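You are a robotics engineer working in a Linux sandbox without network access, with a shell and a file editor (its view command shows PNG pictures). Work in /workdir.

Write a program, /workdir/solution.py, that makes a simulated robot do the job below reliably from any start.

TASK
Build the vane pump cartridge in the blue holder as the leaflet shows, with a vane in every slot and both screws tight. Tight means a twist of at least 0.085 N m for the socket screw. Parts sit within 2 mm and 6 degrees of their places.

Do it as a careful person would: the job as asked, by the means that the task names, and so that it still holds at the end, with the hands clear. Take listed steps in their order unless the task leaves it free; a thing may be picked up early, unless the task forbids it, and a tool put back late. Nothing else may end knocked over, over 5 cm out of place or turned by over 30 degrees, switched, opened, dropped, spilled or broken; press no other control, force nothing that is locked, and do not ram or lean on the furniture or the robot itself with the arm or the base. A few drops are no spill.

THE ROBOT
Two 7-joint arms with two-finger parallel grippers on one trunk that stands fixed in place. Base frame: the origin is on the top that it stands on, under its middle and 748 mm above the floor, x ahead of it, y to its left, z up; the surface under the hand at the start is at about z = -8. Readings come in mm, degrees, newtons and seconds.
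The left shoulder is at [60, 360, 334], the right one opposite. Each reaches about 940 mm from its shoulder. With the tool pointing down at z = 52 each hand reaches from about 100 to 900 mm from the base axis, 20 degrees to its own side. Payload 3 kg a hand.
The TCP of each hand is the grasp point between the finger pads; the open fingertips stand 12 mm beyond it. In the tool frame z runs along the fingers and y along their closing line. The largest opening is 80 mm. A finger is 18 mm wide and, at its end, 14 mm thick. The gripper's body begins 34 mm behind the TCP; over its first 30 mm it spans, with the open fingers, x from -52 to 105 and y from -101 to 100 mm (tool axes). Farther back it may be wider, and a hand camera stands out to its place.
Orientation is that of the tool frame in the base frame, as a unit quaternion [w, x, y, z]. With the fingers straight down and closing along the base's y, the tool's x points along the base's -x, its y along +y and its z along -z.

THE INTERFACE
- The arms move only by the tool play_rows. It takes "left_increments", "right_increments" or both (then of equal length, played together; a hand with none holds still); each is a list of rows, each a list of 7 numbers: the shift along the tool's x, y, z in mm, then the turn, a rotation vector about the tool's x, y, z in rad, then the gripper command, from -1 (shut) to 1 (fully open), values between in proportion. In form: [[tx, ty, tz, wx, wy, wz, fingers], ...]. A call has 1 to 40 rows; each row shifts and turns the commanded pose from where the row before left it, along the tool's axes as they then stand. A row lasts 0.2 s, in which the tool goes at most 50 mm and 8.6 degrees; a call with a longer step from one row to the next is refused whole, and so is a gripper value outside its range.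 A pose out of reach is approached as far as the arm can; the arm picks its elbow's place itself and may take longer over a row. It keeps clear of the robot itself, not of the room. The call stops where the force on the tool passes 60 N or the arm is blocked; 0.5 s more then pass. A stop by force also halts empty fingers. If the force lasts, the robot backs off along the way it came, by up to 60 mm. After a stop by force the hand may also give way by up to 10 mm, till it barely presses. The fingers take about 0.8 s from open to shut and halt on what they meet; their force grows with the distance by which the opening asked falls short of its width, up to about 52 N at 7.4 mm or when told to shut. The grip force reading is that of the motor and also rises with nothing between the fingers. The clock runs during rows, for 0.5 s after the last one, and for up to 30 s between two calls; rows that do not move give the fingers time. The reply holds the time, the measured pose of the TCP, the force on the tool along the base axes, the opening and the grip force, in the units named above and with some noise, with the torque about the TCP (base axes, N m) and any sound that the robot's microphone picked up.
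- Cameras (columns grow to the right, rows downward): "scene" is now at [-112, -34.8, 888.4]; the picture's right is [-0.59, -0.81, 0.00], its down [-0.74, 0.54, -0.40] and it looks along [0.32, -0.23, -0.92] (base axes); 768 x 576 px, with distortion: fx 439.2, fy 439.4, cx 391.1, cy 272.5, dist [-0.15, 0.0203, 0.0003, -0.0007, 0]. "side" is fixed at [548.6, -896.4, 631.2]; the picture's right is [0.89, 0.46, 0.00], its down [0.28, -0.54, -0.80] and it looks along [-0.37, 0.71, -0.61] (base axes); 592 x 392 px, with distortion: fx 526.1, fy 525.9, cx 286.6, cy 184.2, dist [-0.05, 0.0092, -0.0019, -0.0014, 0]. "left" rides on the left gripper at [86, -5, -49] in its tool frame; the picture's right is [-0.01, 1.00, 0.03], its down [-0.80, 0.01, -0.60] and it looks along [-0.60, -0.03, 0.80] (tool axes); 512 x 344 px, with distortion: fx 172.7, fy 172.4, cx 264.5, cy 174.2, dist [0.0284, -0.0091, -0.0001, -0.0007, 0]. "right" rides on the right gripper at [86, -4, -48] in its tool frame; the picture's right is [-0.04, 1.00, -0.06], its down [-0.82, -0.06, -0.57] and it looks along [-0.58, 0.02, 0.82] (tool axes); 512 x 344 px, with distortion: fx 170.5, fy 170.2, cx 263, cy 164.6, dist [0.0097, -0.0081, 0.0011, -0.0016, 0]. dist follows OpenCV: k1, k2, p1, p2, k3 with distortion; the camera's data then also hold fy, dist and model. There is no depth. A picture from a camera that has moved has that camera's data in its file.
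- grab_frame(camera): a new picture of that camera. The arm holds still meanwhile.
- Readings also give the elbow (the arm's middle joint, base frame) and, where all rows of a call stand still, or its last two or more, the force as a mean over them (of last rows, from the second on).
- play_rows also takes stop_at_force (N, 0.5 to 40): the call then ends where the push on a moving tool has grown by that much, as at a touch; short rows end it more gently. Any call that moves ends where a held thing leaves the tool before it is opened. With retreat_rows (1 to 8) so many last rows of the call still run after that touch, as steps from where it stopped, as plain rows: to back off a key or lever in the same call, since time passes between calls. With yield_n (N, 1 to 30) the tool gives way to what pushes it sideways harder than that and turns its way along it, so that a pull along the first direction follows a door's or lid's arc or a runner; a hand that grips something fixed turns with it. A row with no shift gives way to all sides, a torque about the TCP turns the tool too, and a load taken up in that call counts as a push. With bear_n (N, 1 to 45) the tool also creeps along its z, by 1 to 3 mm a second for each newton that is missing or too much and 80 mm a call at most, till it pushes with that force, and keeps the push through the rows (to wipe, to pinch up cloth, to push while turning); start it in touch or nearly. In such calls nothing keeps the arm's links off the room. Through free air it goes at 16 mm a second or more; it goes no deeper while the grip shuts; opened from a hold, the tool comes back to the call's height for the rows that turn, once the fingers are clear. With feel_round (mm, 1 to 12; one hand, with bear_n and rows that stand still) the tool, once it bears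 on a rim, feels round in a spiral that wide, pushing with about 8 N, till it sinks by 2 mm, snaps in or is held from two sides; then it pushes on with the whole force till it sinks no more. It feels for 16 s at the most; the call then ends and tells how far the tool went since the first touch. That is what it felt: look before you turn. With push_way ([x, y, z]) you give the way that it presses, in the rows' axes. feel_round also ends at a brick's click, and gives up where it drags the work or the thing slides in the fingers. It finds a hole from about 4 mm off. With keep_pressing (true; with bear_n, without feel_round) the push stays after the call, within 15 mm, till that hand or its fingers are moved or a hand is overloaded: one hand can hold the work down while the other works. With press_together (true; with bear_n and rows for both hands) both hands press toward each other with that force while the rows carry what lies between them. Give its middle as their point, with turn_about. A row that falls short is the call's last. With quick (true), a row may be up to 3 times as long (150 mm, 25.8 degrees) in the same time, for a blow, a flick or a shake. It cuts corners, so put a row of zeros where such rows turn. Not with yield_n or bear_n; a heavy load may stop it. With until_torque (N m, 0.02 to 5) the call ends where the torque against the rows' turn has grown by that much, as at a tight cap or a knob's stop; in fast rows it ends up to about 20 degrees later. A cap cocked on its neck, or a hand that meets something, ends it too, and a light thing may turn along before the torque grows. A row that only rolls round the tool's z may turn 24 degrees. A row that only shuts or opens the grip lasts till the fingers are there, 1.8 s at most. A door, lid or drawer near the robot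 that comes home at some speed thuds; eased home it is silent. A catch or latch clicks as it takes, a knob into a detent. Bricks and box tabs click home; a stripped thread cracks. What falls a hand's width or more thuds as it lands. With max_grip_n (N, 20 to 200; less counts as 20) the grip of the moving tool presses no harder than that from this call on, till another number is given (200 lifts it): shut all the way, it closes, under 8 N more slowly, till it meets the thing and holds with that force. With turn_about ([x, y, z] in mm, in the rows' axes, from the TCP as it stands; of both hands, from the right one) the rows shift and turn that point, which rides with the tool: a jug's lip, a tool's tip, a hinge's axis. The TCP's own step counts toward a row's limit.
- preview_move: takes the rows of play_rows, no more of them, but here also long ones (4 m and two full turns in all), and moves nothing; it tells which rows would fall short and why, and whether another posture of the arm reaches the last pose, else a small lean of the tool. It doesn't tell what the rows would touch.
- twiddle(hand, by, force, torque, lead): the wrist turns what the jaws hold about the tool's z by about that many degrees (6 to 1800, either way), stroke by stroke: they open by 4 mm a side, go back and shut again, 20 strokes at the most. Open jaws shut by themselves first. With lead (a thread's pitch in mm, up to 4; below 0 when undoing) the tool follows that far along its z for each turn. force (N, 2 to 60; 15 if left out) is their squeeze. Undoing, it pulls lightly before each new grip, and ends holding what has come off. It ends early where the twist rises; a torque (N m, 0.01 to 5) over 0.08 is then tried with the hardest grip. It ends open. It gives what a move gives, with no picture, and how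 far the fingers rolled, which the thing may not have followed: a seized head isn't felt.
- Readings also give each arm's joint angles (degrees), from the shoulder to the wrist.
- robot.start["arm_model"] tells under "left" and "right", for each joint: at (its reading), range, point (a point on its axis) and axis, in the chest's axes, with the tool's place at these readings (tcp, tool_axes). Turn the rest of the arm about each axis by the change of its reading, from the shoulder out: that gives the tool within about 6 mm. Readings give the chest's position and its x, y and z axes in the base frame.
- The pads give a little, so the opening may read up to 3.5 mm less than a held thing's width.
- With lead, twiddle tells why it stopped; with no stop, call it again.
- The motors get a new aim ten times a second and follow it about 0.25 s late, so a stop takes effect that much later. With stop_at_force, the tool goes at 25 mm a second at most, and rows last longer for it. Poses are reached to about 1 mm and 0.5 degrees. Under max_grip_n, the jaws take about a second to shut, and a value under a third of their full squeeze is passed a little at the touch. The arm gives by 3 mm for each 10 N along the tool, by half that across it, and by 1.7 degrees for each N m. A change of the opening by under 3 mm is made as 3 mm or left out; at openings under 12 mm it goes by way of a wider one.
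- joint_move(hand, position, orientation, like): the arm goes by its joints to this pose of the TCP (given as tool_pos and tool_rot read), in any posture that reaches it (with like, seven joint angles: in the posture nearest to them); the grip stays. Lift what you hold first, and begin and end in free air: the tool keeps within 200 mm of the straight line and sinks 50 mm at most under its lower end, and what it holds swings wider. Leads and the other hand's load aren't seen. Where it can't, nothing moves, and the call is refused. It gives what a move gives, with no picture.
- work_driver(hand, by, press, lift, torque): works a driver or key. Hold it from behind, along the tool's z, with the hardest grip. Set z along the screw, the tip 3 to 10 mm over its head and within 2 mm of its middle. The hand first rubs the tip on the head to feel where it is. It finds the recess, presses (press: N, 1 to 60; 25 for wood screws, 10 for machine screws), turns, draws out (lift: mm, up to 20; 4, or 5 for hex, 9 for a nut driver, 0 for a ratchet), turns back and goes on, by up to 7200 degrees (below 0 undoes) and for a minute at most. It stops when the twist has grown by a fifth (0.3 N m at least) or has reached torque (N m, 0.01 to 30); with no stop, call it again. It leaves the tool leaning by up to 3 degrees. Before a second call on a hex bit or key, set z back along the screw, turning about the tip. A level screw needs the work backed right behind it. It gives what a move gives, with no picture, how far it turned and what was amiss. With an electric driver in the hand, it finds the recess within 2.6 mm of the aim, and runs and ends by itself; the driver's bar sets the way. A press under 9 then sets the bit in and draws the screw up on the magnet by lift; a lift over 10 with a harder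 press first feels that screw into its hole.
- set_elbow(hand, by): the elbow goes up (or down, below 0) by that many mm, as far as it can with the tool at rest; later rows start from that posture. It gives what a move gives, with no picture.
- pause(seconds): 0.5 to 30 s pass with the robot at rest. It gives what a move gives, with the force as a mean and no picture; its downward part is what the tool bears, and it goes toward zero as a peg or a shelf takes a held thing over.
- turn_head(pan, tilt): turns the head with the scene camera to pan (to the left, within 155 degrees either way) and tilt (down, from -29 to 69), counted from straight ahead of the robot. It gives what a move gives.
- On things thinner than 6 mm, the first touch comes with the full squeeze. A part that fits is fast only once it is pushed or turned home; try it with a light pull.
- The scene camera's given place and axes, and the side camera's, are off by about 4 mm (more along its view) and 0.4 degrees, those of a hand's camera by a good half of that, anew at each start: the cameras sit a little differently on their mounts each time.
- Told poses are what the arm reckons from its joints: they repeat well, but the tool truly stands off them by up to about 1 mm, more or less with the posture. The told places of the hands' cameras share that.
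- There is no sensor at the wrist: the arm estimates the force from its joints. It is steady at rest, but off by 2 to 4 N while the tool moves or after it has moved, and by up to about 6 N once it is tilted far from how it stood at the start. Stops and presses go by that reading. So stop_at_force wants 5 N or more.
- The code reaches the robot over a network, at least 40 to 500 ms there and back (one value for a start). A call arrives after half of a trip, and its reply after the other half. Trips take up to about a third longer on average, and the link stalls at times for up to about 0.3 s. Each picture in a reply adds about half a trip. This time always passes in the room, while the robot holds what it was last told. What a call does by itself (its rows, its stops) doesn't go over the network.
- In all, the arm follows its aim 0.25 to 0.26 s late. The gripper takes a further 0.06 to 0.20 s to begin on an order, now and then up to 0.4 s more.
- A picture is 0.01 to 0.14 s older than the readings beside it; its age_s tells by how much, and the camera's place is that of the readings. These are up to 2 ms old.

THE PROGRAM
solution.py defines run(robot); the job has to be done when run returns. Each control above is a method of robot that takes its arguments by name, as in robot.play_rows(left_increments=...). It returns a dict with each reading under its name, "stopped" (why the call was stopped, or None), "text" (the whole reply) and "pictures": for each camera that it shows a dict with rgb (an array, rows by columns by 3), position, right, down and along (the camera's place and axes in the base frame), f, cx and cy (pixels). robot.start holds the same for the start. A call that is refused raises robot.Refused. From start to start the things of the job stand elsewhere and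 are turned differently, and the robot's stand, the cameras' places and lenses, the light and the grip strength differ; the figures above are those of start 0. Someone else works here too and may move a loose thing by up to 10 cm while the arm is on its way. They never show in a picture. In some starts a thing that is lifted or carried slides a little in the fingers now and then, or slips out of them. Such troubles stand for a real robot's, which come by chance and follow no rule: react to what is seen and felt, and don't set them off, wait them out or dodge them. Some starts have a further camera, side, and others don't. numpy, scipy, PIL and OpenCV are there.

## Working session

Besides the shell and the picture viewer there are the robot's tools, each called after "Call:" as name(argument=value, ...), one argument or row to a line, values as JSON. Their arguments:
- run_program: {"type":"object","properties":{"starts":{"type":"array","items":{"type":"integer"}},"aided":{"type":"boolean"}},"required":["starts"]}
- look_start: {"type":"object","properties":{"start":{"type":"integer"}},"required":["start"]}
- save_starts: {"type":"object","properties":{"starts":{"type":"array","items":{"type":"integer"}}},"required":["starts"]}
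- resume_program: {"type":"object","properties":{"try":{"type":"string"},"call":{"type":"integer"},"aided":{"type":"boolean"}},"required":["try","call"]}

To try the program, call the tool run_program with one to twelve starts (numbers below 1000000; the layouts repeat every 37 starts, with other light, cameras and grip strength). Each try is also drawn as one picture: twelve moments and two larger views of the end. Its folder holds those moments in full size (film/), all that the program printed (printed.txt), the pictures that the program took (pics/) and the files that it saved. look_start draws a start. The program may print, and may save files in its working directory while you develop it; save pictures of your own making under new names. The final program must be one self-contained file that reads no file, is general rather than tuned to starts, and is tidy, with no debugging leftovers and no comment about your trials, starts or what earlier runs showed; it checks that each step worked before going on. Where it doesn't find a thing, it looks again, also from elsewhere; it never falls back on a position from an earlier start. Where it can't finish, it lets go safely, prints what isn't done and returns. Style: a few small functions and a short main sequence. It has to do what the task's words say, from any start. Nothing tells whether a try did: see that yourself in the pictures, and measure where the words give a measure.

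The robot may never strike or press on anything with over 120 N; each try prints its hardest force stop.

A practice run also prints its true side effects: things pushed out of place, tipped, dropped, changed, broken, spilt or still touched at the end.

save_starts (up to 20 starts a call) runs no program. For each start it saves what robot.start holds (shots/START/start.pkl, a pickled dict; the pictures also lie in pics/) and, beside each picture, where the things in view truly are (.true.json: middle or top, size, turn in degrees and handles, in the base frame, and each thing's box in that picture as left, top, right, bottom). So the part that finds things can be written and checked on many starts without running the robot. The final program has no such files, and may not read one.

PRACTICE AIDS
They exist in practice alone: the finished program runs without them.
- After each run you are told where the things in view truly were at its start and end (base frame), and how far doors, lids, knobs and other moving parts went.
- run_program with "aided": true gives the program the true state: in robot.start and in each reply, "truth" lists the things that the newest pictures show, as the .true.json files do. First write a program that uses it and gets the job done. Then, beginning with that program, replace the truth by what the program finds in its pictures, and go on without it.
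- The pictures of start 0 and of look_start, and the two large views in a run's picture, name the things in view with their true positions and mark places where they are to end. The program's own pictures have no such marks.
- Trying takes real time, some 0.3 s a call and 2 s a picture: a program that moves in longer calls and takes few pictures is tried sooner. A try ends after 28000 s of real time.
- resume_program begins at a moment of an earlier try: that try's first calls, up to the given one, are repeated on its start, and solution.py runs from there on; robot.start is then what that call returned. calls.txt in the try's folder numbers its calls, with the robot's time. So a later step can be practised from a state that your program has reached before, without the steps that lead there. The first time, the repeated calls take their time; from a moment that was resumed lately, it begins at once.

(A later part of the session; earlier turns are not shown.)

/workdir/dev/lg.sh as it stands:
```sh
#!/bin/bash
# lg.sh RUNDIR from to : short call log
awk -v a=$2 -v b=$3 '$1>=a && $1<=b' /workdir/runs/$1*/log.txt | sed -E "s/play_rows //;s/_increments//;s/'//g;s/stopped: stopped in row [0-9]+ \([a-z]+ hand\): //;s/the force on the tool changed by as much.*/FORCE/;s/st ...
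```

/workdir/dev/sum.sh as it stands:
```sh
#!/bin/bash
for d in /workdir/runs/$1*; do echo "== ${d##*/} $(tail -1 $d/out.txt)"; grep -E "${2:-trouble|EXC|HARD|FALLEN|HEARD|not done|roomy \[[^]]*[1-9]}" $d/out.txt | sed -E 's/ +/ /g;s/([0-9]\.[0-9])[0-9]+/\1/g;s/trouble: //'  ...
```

Call:
run_program(
  starts=[168,183,180,185,207,218,213,189,197,211,215,202],
  aided=true,
)

```text
start 168: the program ran to its end; ended at 477 s after 370 calls; force stops 0; side effects: none; picture: runs/058_start168/film.png
truly, at the start (base frame, mm): notched port plate middle [184.0, 242.0, -2.0], turned -132.0 degrees; slotted rotor middle [135.0, -129.0, 2.0], turned -20.0 degrees; cam ring middle [381.0, 87.0, 3.0], turned 22.0 degrees; hubbed pressure plate middle [301.0, 90.0, 4.0], turned -11.0 degrees; vane middle [162.0, -238.0, 7.0], turned -146.0 degrees; vane middle [203.0, -298.0, 7.0], turned -146.0 degrees; vane middle [223.0, -328.0, 7.0], turned -146.0 degrees; vane middle [192.0, -218.0, 7.0], turned 30.0 degrees; vane middle [212.0, -248.0, 7.0], turned -146.0 degrees; vane middle [232.0, -278.0, 7.0], turned -146.0 degrees; vane middle [252.0, -307.0, 7.0], turned -148.0 degrees; dowel pin middle [363.0, -167.0, 19.0], turned 116.0 degrees; dowel pin middle [362.0, -200.0, 19.0], turned -63.0 degrees; socket screw middle [362.0, -234.0, 21.0], turned -117.0 degrees; socket screw middle [361.0, -268.0, 21.0], turned -13.0 degrees; t-handle hex key middle [360.0, -314.0, 38.0], turned -1.0 degrees
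truly, at the end (base frame, mm): notched port plate middle [267.0, -77.0, 10.0], turned -93.0 degrees; slotted rotor middle [267.0, -77.0, 28.0], turned -4.0 degrees; cam ring middle [267.0, -76.0, 29.0], turned 87.0 degrees; hubbed pressure plate middle [301.0, 90.0, 4.0], turned -11.0 degrees; vane middle [162.0, -238.0, 7.0], turned -146.0 degrees; vane middle [182.0, -268.0, 7.0], turned -146.0 degrees; vane middle [202.0, -298.0, 7.0], turned -146.0 degrees; vane middle [262.0, -64.0, 28.0], turned -71.0 degrees; vane middle [192.0, -218.0, 7.0], turned 30.0 degrees; vane middle [212.0, -248.0, 7.0], turned -146.0 degrees; vane middle [232.0, -278.0, 7.0], turned -146.0 degrees; vane middle [252.0, -308.0, 7.0], turned -148.0 degrees; dowel pin middle [251.0, -57.0, 26.0], turned 161.0 degrees; dowel pin middle [283.0, -96.0, 26.0], turned 22.0 degrees; socket screw middle [361.0, -234.0, 21.0], turned -117.0 degrees; socket screw middle [361.0, -268.0, 21.0], turned -13.0 degrees

start 183: the program ran to its end; ended at 2342 s after 1439 calls; force stops 0; side effects: vp key is still touched; picture: runs/058_start183/film.png
truly, at the start (base frame, mm): notched port plate middle [184.0, 21.0, 2.0], turned -53.0 degrees; slotted rotor middle [408.0, 17.0, 7.0], turned 171.0 degrees; cam ring middle [180.0, 209.0, 7.0], turned -64.0 degrees; hubbed pressure plate middle [439.0, 187.0, 8.0], turned -109.0 degrees; vane middle [158.0, -97.0, 12.0], turned 178.0 degrees; vane middle [194.0, -98.0, 12.0], turned 178.0 degrees; vane middle [192.0, -134.0, 12.0], turned -179.0 degrees; dowel pin middle [364.0, -102.0, 23.0], turned 131.0 degrees; dowel pin middle [375.0, -135.0, 23.0], turned 93.0 degrees; socket screw middle [385.0, -167.0, 26.0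], turned 110.0 degrees; socket screw middle [396.0, -199.0, 26.0], turned 17.0 degrees; t-handle hex key middle [411.0, -243.0, 43.0], turned 18.0 degrees; leaflet middle [657.0, 81.0, 132.0], turned -88.0 degrees; pin block middle [387.0, -171.0, 9.0], turned -72.0 degrees; vane block middle [174.0, -151.0, 2.0], turned -92.0 degrees
truly, at the end (base frame, mm): notched port plate middle [316.0, -4.0, 14.0], turned -92.0 degrees; slotted rotor middle [316.0, -5.0, 33.0], turned 89.0 degrees; cam ring middle [317.0, -5.0, 33.0], turned -92.0 degrees; hubbed pressure plate middle [316.0, -5.0, 58.0], turned -92.0 degrees; vane middle [330.0, -10.0, 33.0], turned -24.0 degrees; vane middle [304.0, 1.0, 33.0], turned -23.0 degrees; vane middle [321.0, -18.0, 33.0], turned -69.0 degrees; dowel pin middle [300.0, 14.0, 30.0], turned -177.0 degrees; dowel pin middle [333.0, -24.0, 30.0], turned 163.0 degrees; socket screw middle [317.0, 20.0, 38.0], turned 31.0 degrees; socket screw middle [316.0, -29.0, 38.0], turned -9.0 degrees; t-handle hex key middle [366.0, -258.0, 80.0], turned 18.0 degrees; pin block middle [386.0, -171.0, 9.0], turned -72.0 degrees; vane block middle [178.0, -155.0, 2.0], turned -85.0 degrees; leaflet middle [657.0, 81.0, 132.0], turned -88.0 degrees

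start 180: the program ran to its end; ended at 2306 s after 1245 calls; force stops 0; side effects: vp key is still touched; picture: runs/058_start180/film.png
truly, at the start (base frame, mm): notched port plate middle [216.0, -257.0, -2.0], turned -157.0 degrees; slotted rotor middle [128.0, -94.0, 3.0], turned -28.0 degrees; cam ring middle [400.0, -29.0, 3.0], turned -48.0 degrees; hubbed pressure plate middle [319.0, -40.0, 4.0], turned 116.0 degrees; vane middle [282.0, -412.0, 8.0], turned -125.0 degrees; vane middle [311.0, -432.0, 8.0], turned -125.0 degrees; vane middle [341.0, -453.0, 8.0], turned 54.0 degrees; vane middle [371.0, -473.0, 8.0], turned -121.0 degrees; vane middle [302.0, -382.0, 8.0], turned -125.0 degrees; vane middle [332.0, -403.0, 8.0], turned -125.0 degrees; vane middle [361.0, -423.0, 8.0], turned -125.0 degrees; vane middle [391.0, -444.0, 8.0], turned -125.0 degrees; dowel pin middle [429.0, -166.0, 19.0], turned -11.0 degrees; dowel pin middle [444.0, -197.0, 19.0], turned -108.0 degrees; socket screw middle [458.0, -228.0, 21.0], turned -67.0 degrees; socket screw middle [473.0, -258.0, 21.0], turned 55.0 degrees
truly, at the end (base frame, mm): notched port plate middle [289.0, -177.0, 10.0], turned -45.0 degrees; slotted rotor middle [290.0, -177.0, 29.0], turned -135.0 degrees; cam ring middle [290.0, -177.0, 29.0], turned -45.0 degrees; hubbed pressure plate middle [290.0, -177.0, 54.0], turned 135.0 degrees; vane middle [295.0, -190.0, 29.0], turned -68.0 degrees; vane middle [284.0, -191.0, 29.0], turned -112.0 degrees; vane middle [295.0, -164.0, 29.0], turned 67.0 degrees; vane middle [303.0, -171.0, 29.0], turned -158.0 degrees; vane middle [277.0, -172.0, 29.0], turned 157.0 degrees; vane middle [276.0, -183.0, 29.0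], turned -158.0 degrees; vane middle [284.0, -164.0, 29.0], turned -68.0 degrees; vane middle [302.0, -182.0, 29.0], turned 157.0 degrees; dowel pin middle [265.0, -176.0, 26.0], turned -81.0 degrees; dowel pin middle [315.0, -178.0, 26.0], turned -177.0 degrees; socket screw middle [272.0, -159.0, 37.0], turned 170.0 degrees; socket screw middle [307.0, -194.0, 33.0], turned -20.0 degrees

start 185: the program ran to its end; ended at 3506 s after 2065 calls; force stops 0; side effects: none; picture: runs/058_start185/film.png
truly, at the start (base frame, mm): notched port plate middle [58.0, -137.0, -1.0], turned 154.0 degrees; slotted rotor middle [173.0, -261.0, 4.0], turned 164.0 degrees; cam ring middle [218.0, -117.0, 4.0], turned 91.0 degrees; hubbed pressure plate middle [459.0, -220.0, 5.0], turned 108.0 degrees; vane middle [250.0, -468.0, 9.0], turned -103.0 degrees; vane middle [285.0, -476.0, 9.0], turned -103.0 degrees; vane middle [320.0, -484.0, 9.0], turned -103.0 degrees; vane middle [355.0, -492.0, 9.0], turned -103.0 degrees; vane middle [258.0, -433.0, 9.0], turned -103.0 degrees; vane middle [293.0, -441.0, 9.0], turned -103.0 degrees; vane middle [328.0, -449.0, 9.0], turned -107.0 degrees; vane middle [363.0, -457.0, 9.0], turned -103.0 degrees; dowel pin middle [399.0, -278.0, 20.0], turned -7.0 degrees; dowel pin middle [423.0, -301.0, 20.0], turned 116.0 degrees; socket screw middle [447.0, -325.0, 22.0], turned -147.0 degrees; socket screw middle [471.0, -349.0, 22.0], turned 71.0 degrees
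truly, at the end (base frame, mm): notched port plate middle [275.0, -218.0, 11.0], turned -52.0 degrees; slotted rotor middle [276.0, -218.0, 30.0], turned -52.0 degrees; cam ring middle [276.0, -218.0, 30.0], turned 128.0 degrees; hubbed pressure plate middle [276.0, -218.0, 55.0], turned 127.0 degrees; vane middle [289.0, -214.0, 30.0], turned 15.0 degrees; vane middle [279.0, -231.0, 30.0], turned 105.0 degrees; vane middle [261.0, -222.0, 30.0], turned 17.0 degrees; vane middle [269.0, -231.0, 30.0], turned 59.0 degrees; vane middle [272.0, -205.0, 30.0], turned 105.0 degrees; vane middle [283.0, -206.0, 30.0], turned 59.0 degrees; vane middle [287.0, -225.0, 30.0], turned -30.0 degrees; vane middle [263.0, -211.0, 30.0], turned 151.0 degrees; dowel pin middle [301.0, -222.0, 27.0], turned -16.0 degrees; dowel pin middle [251.0, -214.0, 27.0], turned 107.0 degrees; socket screw middle [260.0, -198.0, 34.0], turned -12.0 degrees; socket screw middle [291.0, -237.0, 34.0], turned 62.0 degrees

start 207: the program ran to its end; ended at 12 s after 4 calls; force stops 0; side effects: none; picture: runs/058_start207/film.png
truly, at the start (base frame, mm): notched port plate middle [158.0, -28.0, 5.0], turned -69.0 degrees; slotted rotor middle [163.0, 131.0, 10.0], turned 118.0 degrees; cam ring middle [346.0, -163.0, 10.0], turned 75.0 degrees; hubbed pressure plate middle [298.0, -29.0, 11.0], turned -164.0 degrees; vane middle [224.0, -400.0, 15.0], turned -171.0 degrees; vane middle [230.0, -435.0, 15.0], turned -171.0 degrees; vane middle [236.0, -471.0, 15.0], turned -171.0 degrees; vane middle [241.0, -506.0, 15.0], turned -171.0 degrees; vane middle [260.0, -394.0, 15.0], turned -171.0 degrees; vane middle [265.0, -430.0, 15.0], turned 10.0 degrees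; vane middle [271.0, -465.0, 15.0], turned -171.0 degrees; vane middle [277.0, -501.0, 15.0], turned -171.0 degrees; dowel pin middle [422.0, -328.0, 26.0], turned 134.0 degrees; dowel pin middle [408.0, -359.0, 26.0], turned 65.0 degrees; socket screw middle [394.0, -390.0, 28.0], turned -146.0 degrees; socket screw middle [380.0, -421.0, 28.0], turned -73.0 degrees
truly, at the end (base frame, mm): notched port plate middle [158.0, -28.0, 5.0], turned -69.0 degrees; slotted rotor middle [163.0, 131.0, 10.0], turned 118.0 degrees; cam ring middle [346.0, -163.0, 10.0], turned 75.0 degrees; hubbed pressure plate middle [298.0, -29.0, 11.0], turned -164.0 degrees; vane middle [224.0, -400.0, 15.0], turned -171.0 degrees; vane middle [230.0, -435.0, 15.0], turned -171.0 degrees; vane middle [236.0, -471.0, 15.0], turned -171.0 degrees; vane middle [241.0, -506.0, 15.0], turned -171.0 degrees; vane middle [260.0, -394.0, 15.0], turned -171.0 degrees; vane middle [265.0, -430.0, 15.0], turned 10.0 degrees; vane middle [271.0, -465.0, 15.0], turned -171.0 degrees; vane middle [277.0, -501.0, 15.0], turned -171.0 degrees; dowel pin middle [422.0, -328.0, 26.0], turned 134.0 degrees; dowel pin middle [408.0, -359.0, 26.0], turned 65.0 degrees; socket screw middle [394.0, -390.0, 28.0], turned -146.0 degrees; socket screw middle [380.0, -421.0, 28.0], turned -73.0 degrees

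start 218: the program ran to its end; ended at 1247 s after 620 calls; force stops 0; side effects: none; picture: runs/058_start218/film.png
truly, at the start (base frame, mm): notched port plate middle [163.0, 99.0, 5.0], turned -6.0 degrees; slotted rotor middle [100.0, -14.0, 10.0], turned 18.0 degrees; cam ring middle [-57.0, -96.0, 10.0], turned 131.0 degrees; hubbed pressure plate middle [287.0, -24.0, 11.0], turned 102.0 degrees; vane middle [235.0, -324.0, 15.0], turned -126.0 degrees; vane middle [264.0, -346.0, 15.0], turned -128.0 degrees; vane middle [293.0, -367.0, 15.0], turned -126.0 degrees; vane middle [322.0, -388.0, 15.0], turned -126.0 degrees; vane middle [256.0, -295.0, 15.0], turned 58.0 degrees; vane middle [285.0, -316.0, 15.0], turned -126.0 degrees; vane middle [314.0, -337.0, 15.0], turned -126.0 degrees; vane middle [344.0, -359.0, 15.0], turned -126.0 degrees; dowel pin middle [348.0, -123.0, 26.0], turned -116.0 degrees; dowel pin middle [374.0, -145.0, 26.0], turned -37.0 degrees; socket screw middle [400.0, -167.0, 29.0], turned -47.0 degrees; socket screw middle [426.0, -188.0, 29.0], turned -117.0 degrees
truly, at the end (base frame, mm): notched port plate middle [235.0, -175.0, 17.0], turned -44.0 degrees; slotted rotor middle [236.0, -175.0, 36.0], turned 46.0 degrees; cam ring middle [-97.0, -79.0, 10.0], turned 131.0 degrees; hubbed pressure plate middle [287.0, -24.0, 11.0], turned 102.0 degrees; vane middle [235.0, -324.0, 15.0], turned -126.0 degrees; vane middle [264.0, -346.0, 15.0], turned -128.0 degrees; vane middle [293.0, -367.0, 15.0], turned -126.0 degrees; vane middle [322.0, -388.0, 15.0], turned -126.0 degrees; vane middle [256.0, -295.0, 15.0], turned 58.0 degrees; vane middle [285.0, -316.0, 15.0], turned -126.0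 degrees; vane middle [314.0, -337.0, 15.0], turned -126.0 degrees; vane middle [344.0, -359.0, 15.0], turned -126.0 degrees; dowel pin middle [260.0, -176.0, 33.0], turned 149.0 degrees; dowel pin middle [210.0, -175.0, 33.0], turned -148.0 degrees; socket screw middle [399.0, -167.0, 29.0], turned -47.0 degrees; socket screw middle [426.0, -188.0, 29.0], turned -117.0 degrees

start 213: the program ran to its end; ended at 1134 s after 790 calls; force stops 1, the hardest at 70 N; side effects: none; picture: runs/058_start213/film.png
truly, at the start (base frame, mm): notched port plate middle [404.0, -259.0, 6.0], turned -110.0 degrees; slotted rotor middle [133.0, 87.0, 11.0], turned 18.0 degrees; cam ring middle [164.0, -39.0, 11.0], turned 76.0 degrees; hubbed pressure plate middle [377.0, -92.0, 12.0], turned 78.0 degrees; vane middle [132.0, -160.0, 16.0], turned -165.0 degrees; vane middle [142.0, -195.0, 16.0], turned -165.0 degrees; vane middle [151.0, -230.0, 16.0], turned -165.0 degrees; vane middle [161.0, -265.0, 16.0], turned -165.0 degrees; vane middle [167.0, -151.0, 16.0], turned -165.0 degrees; vane middle [176.0, -186.0, 16.0], turned 16.0 degrees; vane middle [186.0, -220.0, 16.0], turned -165.0 degrees; vane middle [195.0, -255.0, 16.0], turned -165.0 degrees; dowel pin middle [272.0, -309.0, 27.0], turned -103.0 degrees; socket screw middle [309.0, -367.0, 29.0], turned 163.0 degrees; socket screw middle [327.0, -396.0, 29.0], turned 157.0 degrees; leaflet middle [558.0, -215.0, 132.0], turned -98.0 degrees
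truly, at the end (base frame, mm): notched port plate middle [261.0, -159.0, 18.0], turned -97.0 degrees; slotted rotor middle [261.0, -160.0, 37.0], turned 83.0 degrees; cam ring middle [261.0, -159.0, 37.0], turned 83.0 degrees; hubbed pressure plate middle [260.0, -159.0, 62.0], turned 83.0 degrees; vane middle [257.0, -146.0, 37.0], turned -75.0 degrees; vane middle [247.0, -151.0, 37.0], turned 149.0 degrees; vane middle [254.0, -172.0, 37.0], turned -120.0 degrees; vane middle [268.0, -148.0, 37.0], turned -120.0 degrees; vane middle [265.0, -173.0, 37.0], turned -75.0 degrees; vane middle [274.0, -167.0, 37.0], turned -31.0 degrees; vane middle [246.0, -164.0, 37.0], turned -165.0 degrees; vane middle [275.0, -156.0, 37.0], turned -165.0 degrees; dowel pin middle [276.0, -180.0, 34.0], turned -99.0 degrees; dowel pin middle [246.0, -139.0, 34.0], turned 143.0 degrees; socket screw middle [258.0, -184.0, 47.0], turned -58.0 degrees; socket screw middle [264.0, -135.0, 41.0], turned -157.0 degrees

start 189: the program ran to its end; ended at 2041 s after 1302 calls; force stops 0; side effects: none; picture: runs/058_start189/film.png
truly, at the start (base frame, mm): notched port plate middle [328.0, 255.0, 4.0], turned 94.0 degrees; slotted rotor middle [99.0, 24.0, 8.0], turned 44.0 degrees; cam ring middle [183.0, 115.0, 9.0], turned 4.0 degrees; hubbed pressure plate middle [352.0, -40.0, 10.0], turned -68.0 degrees; vane middle [147.0, -159.0, 13.0], turned -180.0 degrees; vane middle [147.0, -195.0, 13.0], turned -180.0 degrees; vane middle [148.0, -231.0, 13.0], turned 0.0 degrees; vane middle [148.0, -267.0, 13.0], turned -180.0 degrees; vane middle [183.0, -159.0, 13.0], turned -180.0 degrees; vane middle [183.0, -195.0, 13.0], turned -180.0 degrees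; vane middle [184.0, -231.0, 13.0], turned -180.0 degrees; vane middle [184.0, -267.0, 13.0], turned -2.0 degrees; dowel pin middle [385.0, -129.0, 25.0], turned 105.0 degrees; dowel pin middle [369.0, -158.0, 25.0], turned -77.0 degrees; socket screw middle [352.0, -188.0, 27.0], turned -100.0 degrees; socket screw middle [336.0, -218.0, 27.0], turned 127.0 degrees
truly, at the end (base frame, mm): notched port plate middle [221.0, 2.0, 16.0], turned -86.0 degrees; slotted rotor middle [222.0, 2.0, 34.0], turned 5.0 degrees; cam ring middle [222.0, 2.0, 35.0], turned 94.0 degrees; hubbed pressure plate middle [222.0, 2.0, 60.0], turned -85.0 degrees; vane middle [208.0, 6.0, 34.0], turned 163.0 degrees; vane middle [215.0, 14.0, 34.0], turned -65.0 degrees; vane middle [228.0, -10.0, 34.0], turned 117.0 degrees; vane middle [217.0, -11.0, 34.0], turned -109.0 degrees; vane middle [235.0, -2.0, 34.0], turned 162.0 degrees; vane middle [209.0, -4.0, 34.0], turned -153.0 degrees; vane middle [235.0, 9.0, 34.0], turned -155.0 degrees; vane middle [226.0, 16.0, 34.0], turned 73.0 degrees; dowel pin middle [240.0, -15.0, 32.0], turned 169.0 degrees; dowel pin middle [203.0, 19.0, 32.0], turned -47.0 degrees; socket screw middle [220.0, 27.0, 39.0], turned -112.0 degrees; socket screw middle [223.0, -22.0, 39.0], turned 85.0 degrees

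start 197: the program ran to its end; ended at 2116 s after 1133 calls; force stops 0; side effects: none; picture: runs/058_start197/film.png
truly, at the start (base frame, mm): notched port plate middle [153.0, 0.0, 2.0], turned 59.0 degrees; slotted rotor middle [201.0, -268.0, 7.0], turned -31.0 degrees; cam ring middle [-86.0, -77.0, 7.0], turned 135.0 degrees; hubbed pressure plate middle [136.0, -162.0, 8.0], turned 86.0 degrees; vane middle [412.0, -282.0, 12.0], turned -124.0 degrees; vane middle [442.0, -302.0, 12.0], turned -124.0 degrees; vane middle [471.0, -323.0, 12.0], turned -124.0 degrees; vane middle [501.0, -343.0, 12.0], turned -124.0 degrees; vane middle [432.0, -252.0, 12.0], turned -124.0 degrees; vane middle [462.0, -273.0, 12.0], turned -124.0 degrees; vane middle [492.0, -293.0, 12.0], turned -124.0 degrees; vane middle [521.0, -313.0, 12.0], turned -124.0 degrees; dowel pin middle [475.0, -78.0, 23.0], turned 156.0 degrees; dowel pin middle [489.0, -109.0, 23.0], turned 11.0 degrees; socket screw middle [502.0, -141.0, 26.0], turned -59.0 degrees; socket screw middle [516.0, -172.0, 26.0], turned 47.0 degrees
truly, at the end (base frame, mm): notched port plate middle [309.0, -152.0, 14.0], turned -41.0 degrees; slotted rotor middle [309.0, -152.0, 33.0], turned -42.0 degrees; cam ring middle [309.0, -152.0, 33.0], turned 139.0 degrees; hubbed pressure plate middle [308.0, -151.0, 58.0], turned 139.0 degrees; vane middle [295.0, -158.0, 33.0], turned -157.0 degrees; vane middle [304.0, -166.0, 33.0], turned -111.0 degrees; vane middle [323.0, -145.0, 33.0], turned -157.0 degrees; vane middle [322.0, -157.0, 33.0], turned -22.0 degrees; vane middle [296.0, -147.0, 33.0], turned 159.0 degrees; vane middle [315.0, -164.0, 33.0], turned -67.0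 degrees; vane middle [303.0, -139.0, 33.0], turned -66.0 degrees; vane middle [314.0, -139.0, 33.0], turned -111.0 degrees; dowel pin middle [334.0, -151.0, 30.0], turned 105.0 degrees; dowel pin middle [283.0, -152.0, 30.0], turned -85.0 degrees; socket screw middle [290.0, -135.0, 38.0], turned -97.0 degrees; socket screw middle [327.0, -168.0, 38.0], turned 12.0 degrees

start 211: the program ran to its end; ended at 1867 s after 1295 calls; force stops 0; side effects: none; picture: runs/058_start211/film.png
truly, at the start (base frame, mm): notched port plate middle [120.0, 240.0, 0.0], turned 116.0 degrees; slotted rotor middle [412.0, -17.0, 4.0], turned -94.0 degrees; cam ring middle [262.0, 98.0, 5.0], turned -155.0 degrees; hubbed pressure plate middle [386.0, 192.0, 6.0], turned -132.0 degrees; vane middle [169.0, -196.0, 9.0], turned -168.0 degrees; vane middle [177.0, -231.0, 9.0], turned -168.0 degrees; vane middle [184.0, -266.0, 9.0], turned -168.0 degrees; vane middle [192.0, -301.0, 9.0], turned -168.0 degrees; vane middle [205.0, -188.0, 9.0], turned -168.0 degrees; vane middle [212.0, -223.0, 9.0], turned -170.0 degrees; vane middle [220.0, -259.0, 9.0], turned -168.0 degrees; vane middle [227.0, -294.0, 9.0], turned -168.0 degrees; dowel pin middle [359.0, -148.0, 21.0], turned 120.0 degrees; dowel pin middle [369.0, -180.0, 21.0], turned 128.0 degrees; socket screw middle [380.0, -213.0, 23.0], turned 99.0 degrees; socket screw middle [390.0, -245.0, 23.0], turned 21.0 degrees
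truly, at the end (base frame, mm): notched port plate middle [295.0, -39.0, 12.0], turned -86.0 degrees; slotted rotor middle [295.0, -40.0, 30.0], turned 5.0 degrees; cam ring middle [295.0, -40.0, 31.0], turned 94.0 degrees; hubbed pressure plate middle [294.0, -40.0, 55.0], turned -85.0 degrees; vane middle [281.0, -35.0, 30.0], turned 162.0 degrees; vane middle [302.0, -52.0, 30.0], turned -65.0 degrees; vane middle [291.0, -53.0, 30.0], turned -107.0 degrees; vane middle [281.0, -47.0, 30.0], turned -153.0 degrees; vane middle [308.0, -44.0, 30.0], turned 163.0 degrees; vane middle [289.0, -27.0, 30.0], turned -63.0 degrees; vane middle [307.0, -33.0, 30.0], turned -153.0 degrees; vane middle [299.0, -26.0, 30.0], turned -107.0 degrees; dowel pin middle [313.0, -56.0, 28.0], turned -179.0 degrees; dowel pin middle [276.0, -22.0, 28.0], turned 144.0 degrees; socket screw middle [297.0, -64.0, 35.0], turned 46.0 degrees; socket screw middle [293.0, -15.0, 35.0], turned -20.0 degrees

start 215: the program ran to its end; ended at 1721 s after 1041 calls; force stops 0; side effects: none; picture: runs/058_start215/film.png
truly, at the start (base frame, mm): notched port plate middle [327.0, 122.0, -1.0], turned -28.0 degrees; slotted rotor middle [203.0, 20.0, 4.0], turned -103.0 degrees; cam ring middle [391.0, -77.0, 4.0], turned 111.0 degrees; hubbed pressure plate middle [80.0, 201.0, 5.0], turned -147.0 degrees; dowel pin middle [339.0, -226.0, 20.0], turned -26.0 degrees; dowel pin middle [328.0, -258.0, 20.0], turned 173.0 degrees; socket screw middle [316.0, -290.0, 22.0], turned 44.0 degrees; socket screw middle [305.0, -322.0, 22.0], turned 1.0 degrees; leaflet middle [567.0, -157.0, 115.0], turned -89.0 degrees; t-handle hex key middle [290.0, -365.0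, 39.0], turned -19.0 degrees; pin block middle [315.0, -294.0, 5.0], turned -109.0 degrees; marking blue bottle middle [694.0, -542.0, 74.0], turned -115.0 degrees
truly, at the end (base frame, mm): notched port plate middle [229.0, -79.0, 11.0], turned -90.0 degrees; slotted rotor middle [229.0, -79.0, 30.0], turned -89.0 degrees; cam ring middle [229.0, -79.0, 30.0], turned 90.0 degrees; hubbed pressure plate middle [229.0, -79.0, 55.0], turned -90.0 degrees; socket screw middle [230.0, -104.0, 34.0], turned 2.0 degrees; socket screw middle [229.0, -54.0, 34.0], turned -1.0 degrees

start 202: the program ran to its end; ended at 375 s after 226 calls; force stops 0; side effects: none; picture: runs/058_start202/film.png
truly, at the start (base frame, mm): notched port plate middle [165.0, 55.0, 4.0], turned 61.0 degrees; slotted rotor middle [6.0, 150.0, 8.0], turned -105.0 degrees; cam ring middle [126.0, 182.0, 9.0], turned -170.0 degrees; hubbed pressure plate middle [286.0, 29.0, 10.0], turned 70.0 degrees; vane middle [84.0, -212.0, 13.0], turned -110.0 degrees; vane middle [118.0, -224.0, 13.0], turned -110.0 degrees; vane middle [152.0, -236.0, 13.0], turned -110.0 degrees; vane middle [186.0, -248.0, 13.0], turned -110.0 degrees; vane middle [96.0, -178.0, 13.0], turned 73.0 degrees; vane middle [130.0, -190.0, 13.0], turned -110.0 degrees; vane middle [164.0, -202.0, 13.0], turned -110.0 degrees; vane middle [198.0, -214.0, 13.0], turned -110.0 degrees; dowel pin middle [362.0, -56.0, 25.0], turned 174.0 degrees; dowel pin middle [373.0, -88.0, 25.0], turned -67.0 degrees; socket screw middle [384.0, -120.0, 27.0], turned -58.0 degrees; socket screw middle [395.0, -152.0, 27.0], turned -133.0 degrees
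truly, at the end (base frame, mm): notched port plate middle [211.0, -54.0, 16.0], turned -48.0 degrees; slotted rotor middle [19.0, 153.0, 8.0], turned -104.0 degrees; cam ring middle [126.0, 182.0, 9.0], turned -170.0 degrees; hubbed pressure plate middle [286.0, 29.0, 10.0], turned 70.0 degrees; vane middle [84.0, -212.0, 13.0], turned -110.0 degrees; vane middle [118.0, -224.0, 13.0], turned -110.0 degrees; vane middle [152.0, -236.0, 13.0], turned -110.0 degrees; vane middle [186.0, -248.0, 13.0], turned -110.0 degrees; vane middle [96.0, -178.0, 13.0], turned 73.0 degrees; vane middle [130.0, -190.0, 13.0], turned -110.0 degrees; vane middle [164.0, -202.0, 13.0], turned -110.0 degrees; vane middle [198.0, -214.0, 13.0], turned -110.0 degrees; dowel pin middle [237.0, -57.0, 32.0], turned 104.0 degrees; dowel pin middle [186.0, -52.0, 31.0], turned -178.0 degrees; socket screw middle [385.0, -120.0, 27.0], turned -58.0 degrees; socket screw middle [396.0, -152.0, 27.0], turned -133.0 degrees
```

```bash
cd /workdir && dev/sum.sh 058 "trouble|EXC|HARD|FALLEN|not done" 130 16; for d in runs/058*; do echo -n "${d##*start}:$(grep -c ' tip ' $d/out.txt) "; done
```

```text
== 058_start168 calls 370 cpu 91
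no hand can take the vane
7x the right hand finds no way to [ 23. -567. 130.]
stopped, as the right hand finds no way to [ 23. -567. 130.]; not done: vanes, pressure plate, screws, tighten the screws, put the
7x the right hand finds no way to [ 23. -567. 130.]
== 058_start180 calls 1247 cpu 61
3x the right hand finds no way to [ 274. -158. 161.]
the key does not go into its place
EXC g:1868 < move:441 < stroke:1783 < turn_screw:1757 < persist:1657 < <genexpr>:1806 < tighten_screws:1806 < run:1842 < run:1913 
== 058_start183 calls 1440 cpu 62
the vane slipped out of the fingers
FALLEN vane 397 [ 214. -118. 15. 30.] [0. 0.] err [ 0. -0. -0.] 0
the pressure plate slipped out of the fingers
FALLEN pressure plate 542 [439. 187. 0. 71.] sq err [-0. -0. 0.] 0
EXC g:1868 < lift_elbow:552 < travel:767 < look_at:806 < aim:923 < place:1535 < install:1669 < persist:1657 < put:1801 < run:1842 
== 058_start185 calls 2065 cpu 376
FALLEN rotor 181 [245. 25. 0. 0.] sq err [0. 1. 0.] 0
the rotor slipped out of the fingers
FALLEN rotor 262 [ 216. 40. 0. -100.] [88. -0.] err [-3. 3. -1.] 90
the rotor slipped out of the fingers
FALLEN rotor 331 [282. -55. 0. 106.] [89. -0.] err [-3. 4. 1.] 90
the rotor slipped out of the fingers
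FALLEN rotor 361 [224. -50. 0. -2.] sq err [56. 0. 6.] 90
the right hand was stopped on its way to [ 260. -424. 52.]
the screw cannot be picked up
4x the key does not go into its place
FALLEN lying key 983 [ 527. -195. 0. 167.] sq
FALLEN lying key 1038 [ 458. -231. 0. 124.] sq
the lying key slipped out of the fingers
FALLEN lying key 1071 [ 409. -220. 0. -51.] sq
the key does not go into its place
3x the right hand finds no way to [ 294. -236. 163.]
== 058_start189 calls 1302 cpu 48
FALLEN rotor 166 [299. 148. 0. -1.] sq err [-0. 0. -0.] 0
== 058_start197 calls 1133 cpu 34
the rotor slipped out of the fingers
FALLEN rotor 147 [ 264. -243. 0. -19.] sq err [ 0. 1. -1.] 0
FALLEN cam ring 215 [296. 25. 0. 46.] sq err [ 1. 1. -1.] 0
== 058_start202 calls 226 cpu 110
the rotor slipped out of the fingers
7x the right hand finds no way to [ 380. -300. 400.]
stopped, as the right hand finds no way to [ 380. -300. 400.]; not done: rotor, cam ring, vanes, pressure plate, screws, tighten t
7x the right hand finds no way to [ 380. -300. 400.]
== 058_start207 calls 4 cpu 0
EXC margin:711 < gap:717 < room:733 < routes:747 < <genexpr>:757 < route:757 < travel:761 < put_away:779 < overviews:819 < survey:
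== 058_start211 calls 1295 cpu 39
FALLEN port plate 103 [370. 100. 0. 90.] sq err [1. 0. 1.] 0
the vane slipped out of the fingers
FALLEN vane on edge 278 [ 297. -119. 0. 54.] sq err [ 1. -0. 1.] 90
== 058_start213 calls 790 cpu 38
the left hand finds no way to [ 268. -205. 93.]
3x the right hand finds no way to [ 258. -185. 169.]
7x the key cannot be put down
stopped, as the key cannot be put down; not done: tighten the screws, put the key back
== 058_start215 calls 1041 cpu 44
== 058_start218 calls 620 cpu 161
FALLEN rotor 167 [195. 25. 0. -45.] sq err [-0. -1. -0.] 0
the cam ring is not where it was
7x the cam ring has fallen and is not found
stopped, as the cam ring has fallen and is not found; not done: cam ring, vanes, pressure plate, screws, tighten the screws, put t
168:0 180:29 183:32 185:38 189:28 197:28 202:0 207:0 211:24 213:11 215:23 218:0 
```

```bash
cd /workdir; tail -n +1 runs/058_start202/out.txt | sed -n '/plan rotor/,$p' | head -8 | cut -c1-140; dev/lg.sh 058_start202 118 226 j | grep -v "preview" | tail -12 | cut -c1-330; grep preview runs/058_start202/log.txt | tail -3 | sed -E 's/.*\} //' | cut -c1-260; ls runs/058_start202/s0* | tr '\n' ' ' | sed 's/runs.058_start202.//g'
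```

```text
plan rotor 8.3 ('right', False, [0.0, 0.0, 60.0, 0.0])
#141 locate rotor 0.74 0.84 moved [ 2.6  1.2  0.  -2.8]
plan rotor 8.6 ('right', False, [0.0, 0.0, 150.0, 0.0])
plan rotor 8.7 ('right', False, [0.0, 0.0, -120.0, 0.0])
#157 locate rotor 0.91 0.94 moved [-0.2 -2.2  0.  -0.1]
plan rotor 10.6 ('right', False, [0.0, 0.0, -60.0, 0.0])
plan rotor 10.6 ('right', False, [0.0, 0.0, -60.0, 0.0])
plan rotor inf False
202 306.8 {right: 4} [11.7, 155.2, 57.1] [1.5, 0.2, 1.4] 0.0 [69.3, 28.3, 23.2, 128.1, -6.6, 32.8, 51.2] {right hand out of reach, approached as far as the arm can: row 1 (row 1: the arm would meet the other ar
204 312.6 {right: 4} [11.7, 155.2, 57.1] [1.4, 0.2, 1.4] 0.0 [69.3, 28.3, 23.2, 128.1, -6.6, 32.8, 51.2] {right hand out of reach, approached as far as the arm can: row 1 (row 1: the arm would meet the other ar
206 317.9 {right: 4} [11.7, 155.2, 57.1] [1.4, 0.3, 1.3] 0.0 [69.3, 28.3, 23.2, 128.1, -6.6, 32.8, 51.2] {right hand out of reach, approached as far as the arm can: row 1 (row 1: the arm would meet the other ar
208 323.2 {right: 4} [11.7, 155.2, 57.1] [1.4, 0.2, 1.3] 0.0 [69.3, 28.3, 23.2, 128.1, -6.6, 32.8, 51.2] {right hand out of reach, approached as far as the arm can: row 1 (row 1: the arm would meet the other ar
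210 328.6 {right: 4} [11.7, 155.2, 57.1] [1.5, 0.3, 1.3] 0.0 [69.3, 28.3, 23.2, 128.1, -6.6, 32.8, 51.2] {right hand out of reach, approached as far as the arm can: row 1 (row 1: the arm would meet the other ar
212 334.2 {right: 4} [11.7, 155.2, 57.1] [1.4, 0.2, 1.4] 0.0 [69.3, 28.3, 23.2, 128.1, -6.6, 32.8, 51.2] {right hand out of reach, approached as far as the arm can: row 1 (row 1: the arm would meet the other ar
215 344.6 {right: 4} [11.7, 155.2, 57.1] [1.5, 0.3, 1.4] 0.0 [69.3, 28.3, 23.2, 128.1, -6.6, 32.8, 51.2] {right hand out of reach, approached as far as the arm can: row 1 (row 1: the arm would meet the other ar
217 350.4 {right: 4} [11.7, 155.2, 57.1] [1.4, 0.3, 1.4] 0.0 [69.3, 28.3, 23.2, 128.1, -6.6, 32.8, 51.2] {right hand out of reach, approached as far as the arm can: row 1 (row 1: the arm would meet the other ar
219 355.6 {right: 4} [11.7, 155.2, 57.1] [1.4, 0.3, 1.4] 0.0 [69.3, 28.3, 23.2, 128.1, -6.6, 32.8, 51.2] {right hand out of reach, approached as far as the arm can: row 1 (row 1: the arm would meet the other ar
221 360.8 {right: 4} [11.7, 155.2, 57.1] [1.4, 0.3, 1.4] 0.0 [69.3, 28.3, 23.2, 128.1, -6.6, 32.8, 51.2] {right hand out of reach, approached as far as the arm can: row 1 (row 1: the arm would meet the other ar
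223 366.2 {right: 4} [11.7, 155.2, 57.1] [1.4, 0.2, 1.3] 0.0 [69.3, 28.3, 23.2, 128.1, -6.6, 32.8, 51.2] {right hand out of reach, approached as far as the arm can: row 1 (row 1: the arm would meet the other ar
225 371.7 {right: 4} [11.7, 155.2, 57.1] [1.4, 0.2, 1.3] 0.0 [69.3, 28.3, 23.2, 128.1, -6.6, 32.8, 51.2] {right hand out of reach, approached as far as the arm can: row 1 (row 1: the arm would meet the other ar
right hand would fall short: row 1, 2, 3, 4 (row 1: the arm would meet the robot's body; short by 24.0 mm and 5.0 degrees; another posture of the arm reaches the last pose)
right hand would fall short: row 1, 2, 3, 4 (row 1: the arm would meet the robot's body; short by 24.0 mm and 5.0 degrees; another posture of the arm reaches the last pose)
right hand would fall short: row 1, 2, 3, 4 (row 1: the arm would meet the robot's body; short by 24.0 mm and 5.0 degrees; another posture of the arm reaches the last pose)
s0033.pkl s0066.pkl s0097.pkl s0130.pkl s0199.pkl s0201.pkl s0203.pkl s0205.pkl s0207.pkl s0209.pkl s0211.pkl s0213.pkl s0214.pkl s0216.pkl s0218.pkl s0220.pkl s0222.pkl s0224.pkl s0226.pkl 
```

```bash
cd /workdir && sed -n '/plan vane/,$p' runs/058_start168/out.txt | grep "plan\|roomy\|trouble" | head -9 | cut -c1-140; dev/lg.sh 058_start168 190 370 j | grep -v "preview" | tail -5 | cut -c1-330; grep preview runs/058_start168/log.txt | tail -3 | sed -E 's/.*\} //' | cut -c1-260; ls runs/058_start168/s0* | tr '\n' ' ' | sed 's/runs.058_start168.//g'
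```

```text
plan vane 8.7 ('left', False, [0.0, 0.0, 180.0, 0.0])
plan vane 11.5 ('left', False, [0.0, 0.0, 180.0, 0.0])
plan vane inf False
plan vane 23.2 ('right', True, [0.0, 0.0, 180.0, 0.0])
plan vane inf False
trouble: no hand can take the vane
trouble: the right hand finds no way to [  23. -567.  130.]
roomy [-12.  37.   0. -20.] 11.0
plan vane 7.6 ('left', False, [0.0, 0.0, 180.0, 0.0])
216 331.6 {left: 9} [400.8, 190.4, 699.5] [-0.1, 0.1, 0.4] 14.9 [11.7, -17.3, 10.3, 80.2, 3.5, 116.8, 23.3] {} 
217 333.6 {right: 5} [379.0, -299.8, 400.8] [2.4, -0.3, 1.4] 0.0 [-13.4, -45.6, 18.9, 146.6, 13.5, 78.2, -2.9] {} 
219 339.7 {right: 24} [0.8, -691.8, 197.5] [1.8, -0.4, -0.9] 0.0 [-61.8, -30.6, -44.0, 164.2, -30.8, 43.4, -68.2] {} 
220 341.3 set_elbow {hand: right, by: 200} [1.2, -692.1, 197.7] [1.4, -0.6, -1.0] 0.0 [-80.6, -25.2, -22.4, 165.3, -14.7, 39.4, -79.7] {right hand out of reach, approached as far as the arm can: row 1} 
221 344.5 joint_move {hand: right, position: [23.33388268994463, -566.7096281325637, 130.0], orientation: [5.914589856893348e-17, 0.2588190451025207, 0.9659258262890682, -1.584809575715882e-17], like: [-112, 0,
right hand would fall short: row 4, 5, 6, 7, 8, 9 (row 4: the arm would meet the robot's body; short by 14.0 mm and 6.0 degrees; another posture of the arm reaches the last pose)
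right hand would fall short: row 4, 5, 6, 7, 8, 9, 10, 11, 12 (row 4: the arm would meet the robot's body; short by 7.0 mm and 3.0 degrees; another posture of the arm reaches the last pose)
right hand would fall short: row 3, 4, 9, 10, 11, 12, 13, 14, 15, 16 (row 3: the arm would meet the robot's body; short by 18.0 mm and 4.0 degrees; another posture of the arm reaches the last pose)
s0033.pkl s0062.pkl s0092.pkl s0125.pkl s0156.pkl s0178.pkl s0201.pkl s0230.pkl s0240.pkl s0250.pkl s0260.pkl s0270.pkl s0280.pkl s0290.pkl s0300.pkl s0310.pkl s0320.pkl s0330.pkl s0340.pkl s0350.pkl s0360.pkl s0370.pkl 
```

```bash
cd /workdir && grep -n "plan rotor\|drag\|held" runs/058_start202/out.txt | tail -5 | cut -c1-120; dev/lg.sh 058_start202 180 200 j | grep -v "preview" | tail -10 | sed 's/right hand out of reach, approached as far as the arm can/OOR/' | cut -c1-420; echo; sed -n 221,224p runs/058_start168/log.txt | cut -c200-420; sed -n 222,226p runs/058_start168/log.txt | sed -E 's/.*\} //' | cut -c1-260; grep -h "joint_move" runs/05[3-8]*/log.txt | grep "112, 0, 0" | sed -E 's/.*55\]\} //' | cut -c1-150
```

```text
47:plan rotor 10.6 ('right', False, [0.0, 0.0, -60.0, 0.0])
48:plan rotor inf False
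49:plan rotor 5.1 ('right', False, [1.0, 1.0, -130.0, -10.0])
50:plan rotor 5.2 ('right', False, [0.0, 1.0, 60.0, 10.0])
52: held 35.7 [ 0.3  0.  -0.4  0.3]
189 287.5 {right: 28} [11.7, 155.4, 53.4] [1.5, -0.5, 2.5] 49.0 [36.9, 45.6, 53.8, 125.2, -45.8, 42.8, 77.5] {} 
190 289.1 set_elbow {hand: right, by: 200} [12.2, 155.5, 53.7] [0.6, -0.2, 1.9] 49.0 [69.8, 28.7, 22.6, 128.2, -6.8, 31.9, 51.7] {OOR: row 1} 
191 None grab_frame {camera: right} {taken: } 
193 291.1 {right: 4} [11.2, 155.5, 51.7] [1.2, 0.3, 1.9] 49.0 [70.0, 29.0, 22.6, 128.1, -7.1, 31.8, 52.0] {} 
196 295.2 {right: 3} [10.3, 153.3, 38.5] [2.0, 0.1, 0.5] 49.0 [70.7, 30.8, 21.8, 127.8, -7.8, 30.9, 52.5] {} 
197 297.5 {right: 8, saf: 10} [7.2, 151.3, 16.9] [-0.7, 0.0, 2.0] 49.0 [71.7, 33.8, 20.8, 127.2, -8.9, 28.5, 52.7] {} 
198 299.0 {right: 3} [7.5, 151.4, 16.6] [-0.5, -0.2, 1.5] 35.7 [71.7, 33.9, 20.7, 127.1, -9.0, 28.5, 52.7] {} 
199 300.6 {right: 4} [11.6, 155.2, 56.4] [1.7, 0.7, 1.7] 13.0 [69.4, 28.5, 23.2, 128.1, -6.7, 32.7, 51.2] {the held thing left the tool
200 301.5 {right: 4} [11.8, 155.2, 57.2] [1.5, 0.2, 1.4] 0.0 [69.3, 28.3, 23.2, 128.1, -6.6, 32.9, 51.2] {OOR: row 1 (row 1: the arm would meet the other ar

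7], 'like': [-112, 0, 0, 158, -145, -20, 55]} [5.0, -700.0, 95.4] [0.6, -0.6, 0.3] 0.0 [-32.6, 7.5, -77.0, 162.2, -87.3, -0.9, 7.2] {'stopped': "stopped (right hand): the arm was blocked (arm near the robot's body); the c
nd 8.0 degrees; no clear posture reaches the last pose from here; it does with the tool turned by [-15.0, 3.0, 0.0] degrees about the base axes)"} right hand would fall short: row 7, 8, 9, 10, 11, 12, 13, 14, 15, 16, 17, 
no clear posture reaches the last pose from here; it does with the tool turned by [-15.0, 3.0, 0.0] degrees about the base axes)'} right hand would fall short: row 10, 11, 12, 13, 14, 19 (row 10: joint 5, 6 at its end (1 
mm and 3.0 degrees; no clear posture reaches the last pose from here; it does with the tool turned by [-15.0, 3.0, 0.0] degrees about the base axes)"} right hand would fall short: row 7, 8, 9, 10, 11, 12, 13, 14, 15, 16, 
right hand would fall short: row 7, 8, 9, 10, 11, 12, 13, 14, 15, 16, 17, 18, 19 (row 7: the arm would meet the robot's body; short by 23.0 mm and 8.0 degrees; no clear posture reaches the last pose from here; it does with the tool turned by [-15.0, 3.0, 0.0] 
right hand would fall short: row 10, 11, 12, 13, 14, 19 (row 10: joint 5, 6 at its end (1 is at the shoulder); short by 8.0 mm and 4.0 degrees; no clear posture reaches the last pose from here; it does with the tool turned by [-15.0, 3.0, 0.0] degrees about th
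right hand would fall short: row 7, 8, 9, 10, 11, 12, 13, 14, 15, 16, 17, 18, 19, 20 (row 7: the arm would meet the robot's body; short by 12.0 mm and 3.0 degrees; no clear posture reaches the last pose from here; it does with the tool turned by [-15.0, 3.0, 0
right hand would fall short: row 7, 8, 9, 10, 11, 12, 13, 14, 15, 16, 17, 18, 19 (row 7: the arm would meet the robot's body; short by 52.0 mm and 14.0 degrees; no clear posture reaches the last pose from here; it does with the tool turned by [-15.0, 3.0, 0.0]
right hand would fall short: row 5, 6, 7, 8, 9, 10, 11, 12, 13, 14, 15, 16, 17, 18, 19, 20, 21 (row 5: the arm would meet the robot's body; short by 31.0 mm and 10.0 degrees; no clear posture reaches the last pose from here; it does with the tool turned by [-1
[23.6, -566.6, 129.8] [1.0, -0.8, -0.5] 0.0 [-7.0, 23.0, -107.8, 164.3, -134.3, -31.3, 52.4] {} 
[22.8, -566.8, 130.2] [1.1, -0.7, 0.4] 14.9 [-2.4, 16.2, -109.7, 162.1, -145.8, -27.8, 66.0] {} 
[5.0, -700.0, 95.4] [0.6, -0.6, 0.3] 0.0 [-32.6, 7.5, -77.0, 162.2, -87.3, -0.9, 7.2] {'stopped': "stopped (right hand): the arm was blocked (arm near
[23.4, -566.8, 130.1] [0.8, 0.1, 0.9] 80.0 [-8.0, 25.1, -107.4, 164.8, -131.7, -32.7, 49.3] {} 
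[23.5, -566.6, 129.7] [0.9, 0.2, 0.1] 15.0 [7.4, 9.3, -115.4, 160.2, -159.2, -25.1, 82.9] {} 
[23.6, -566.3, 129.9] [-0.7, 0.1, 0.3] 70.3 [-4.8, 18.7, -108.7, 163.0, -140.9, -29.1, 59.9] {} 
```

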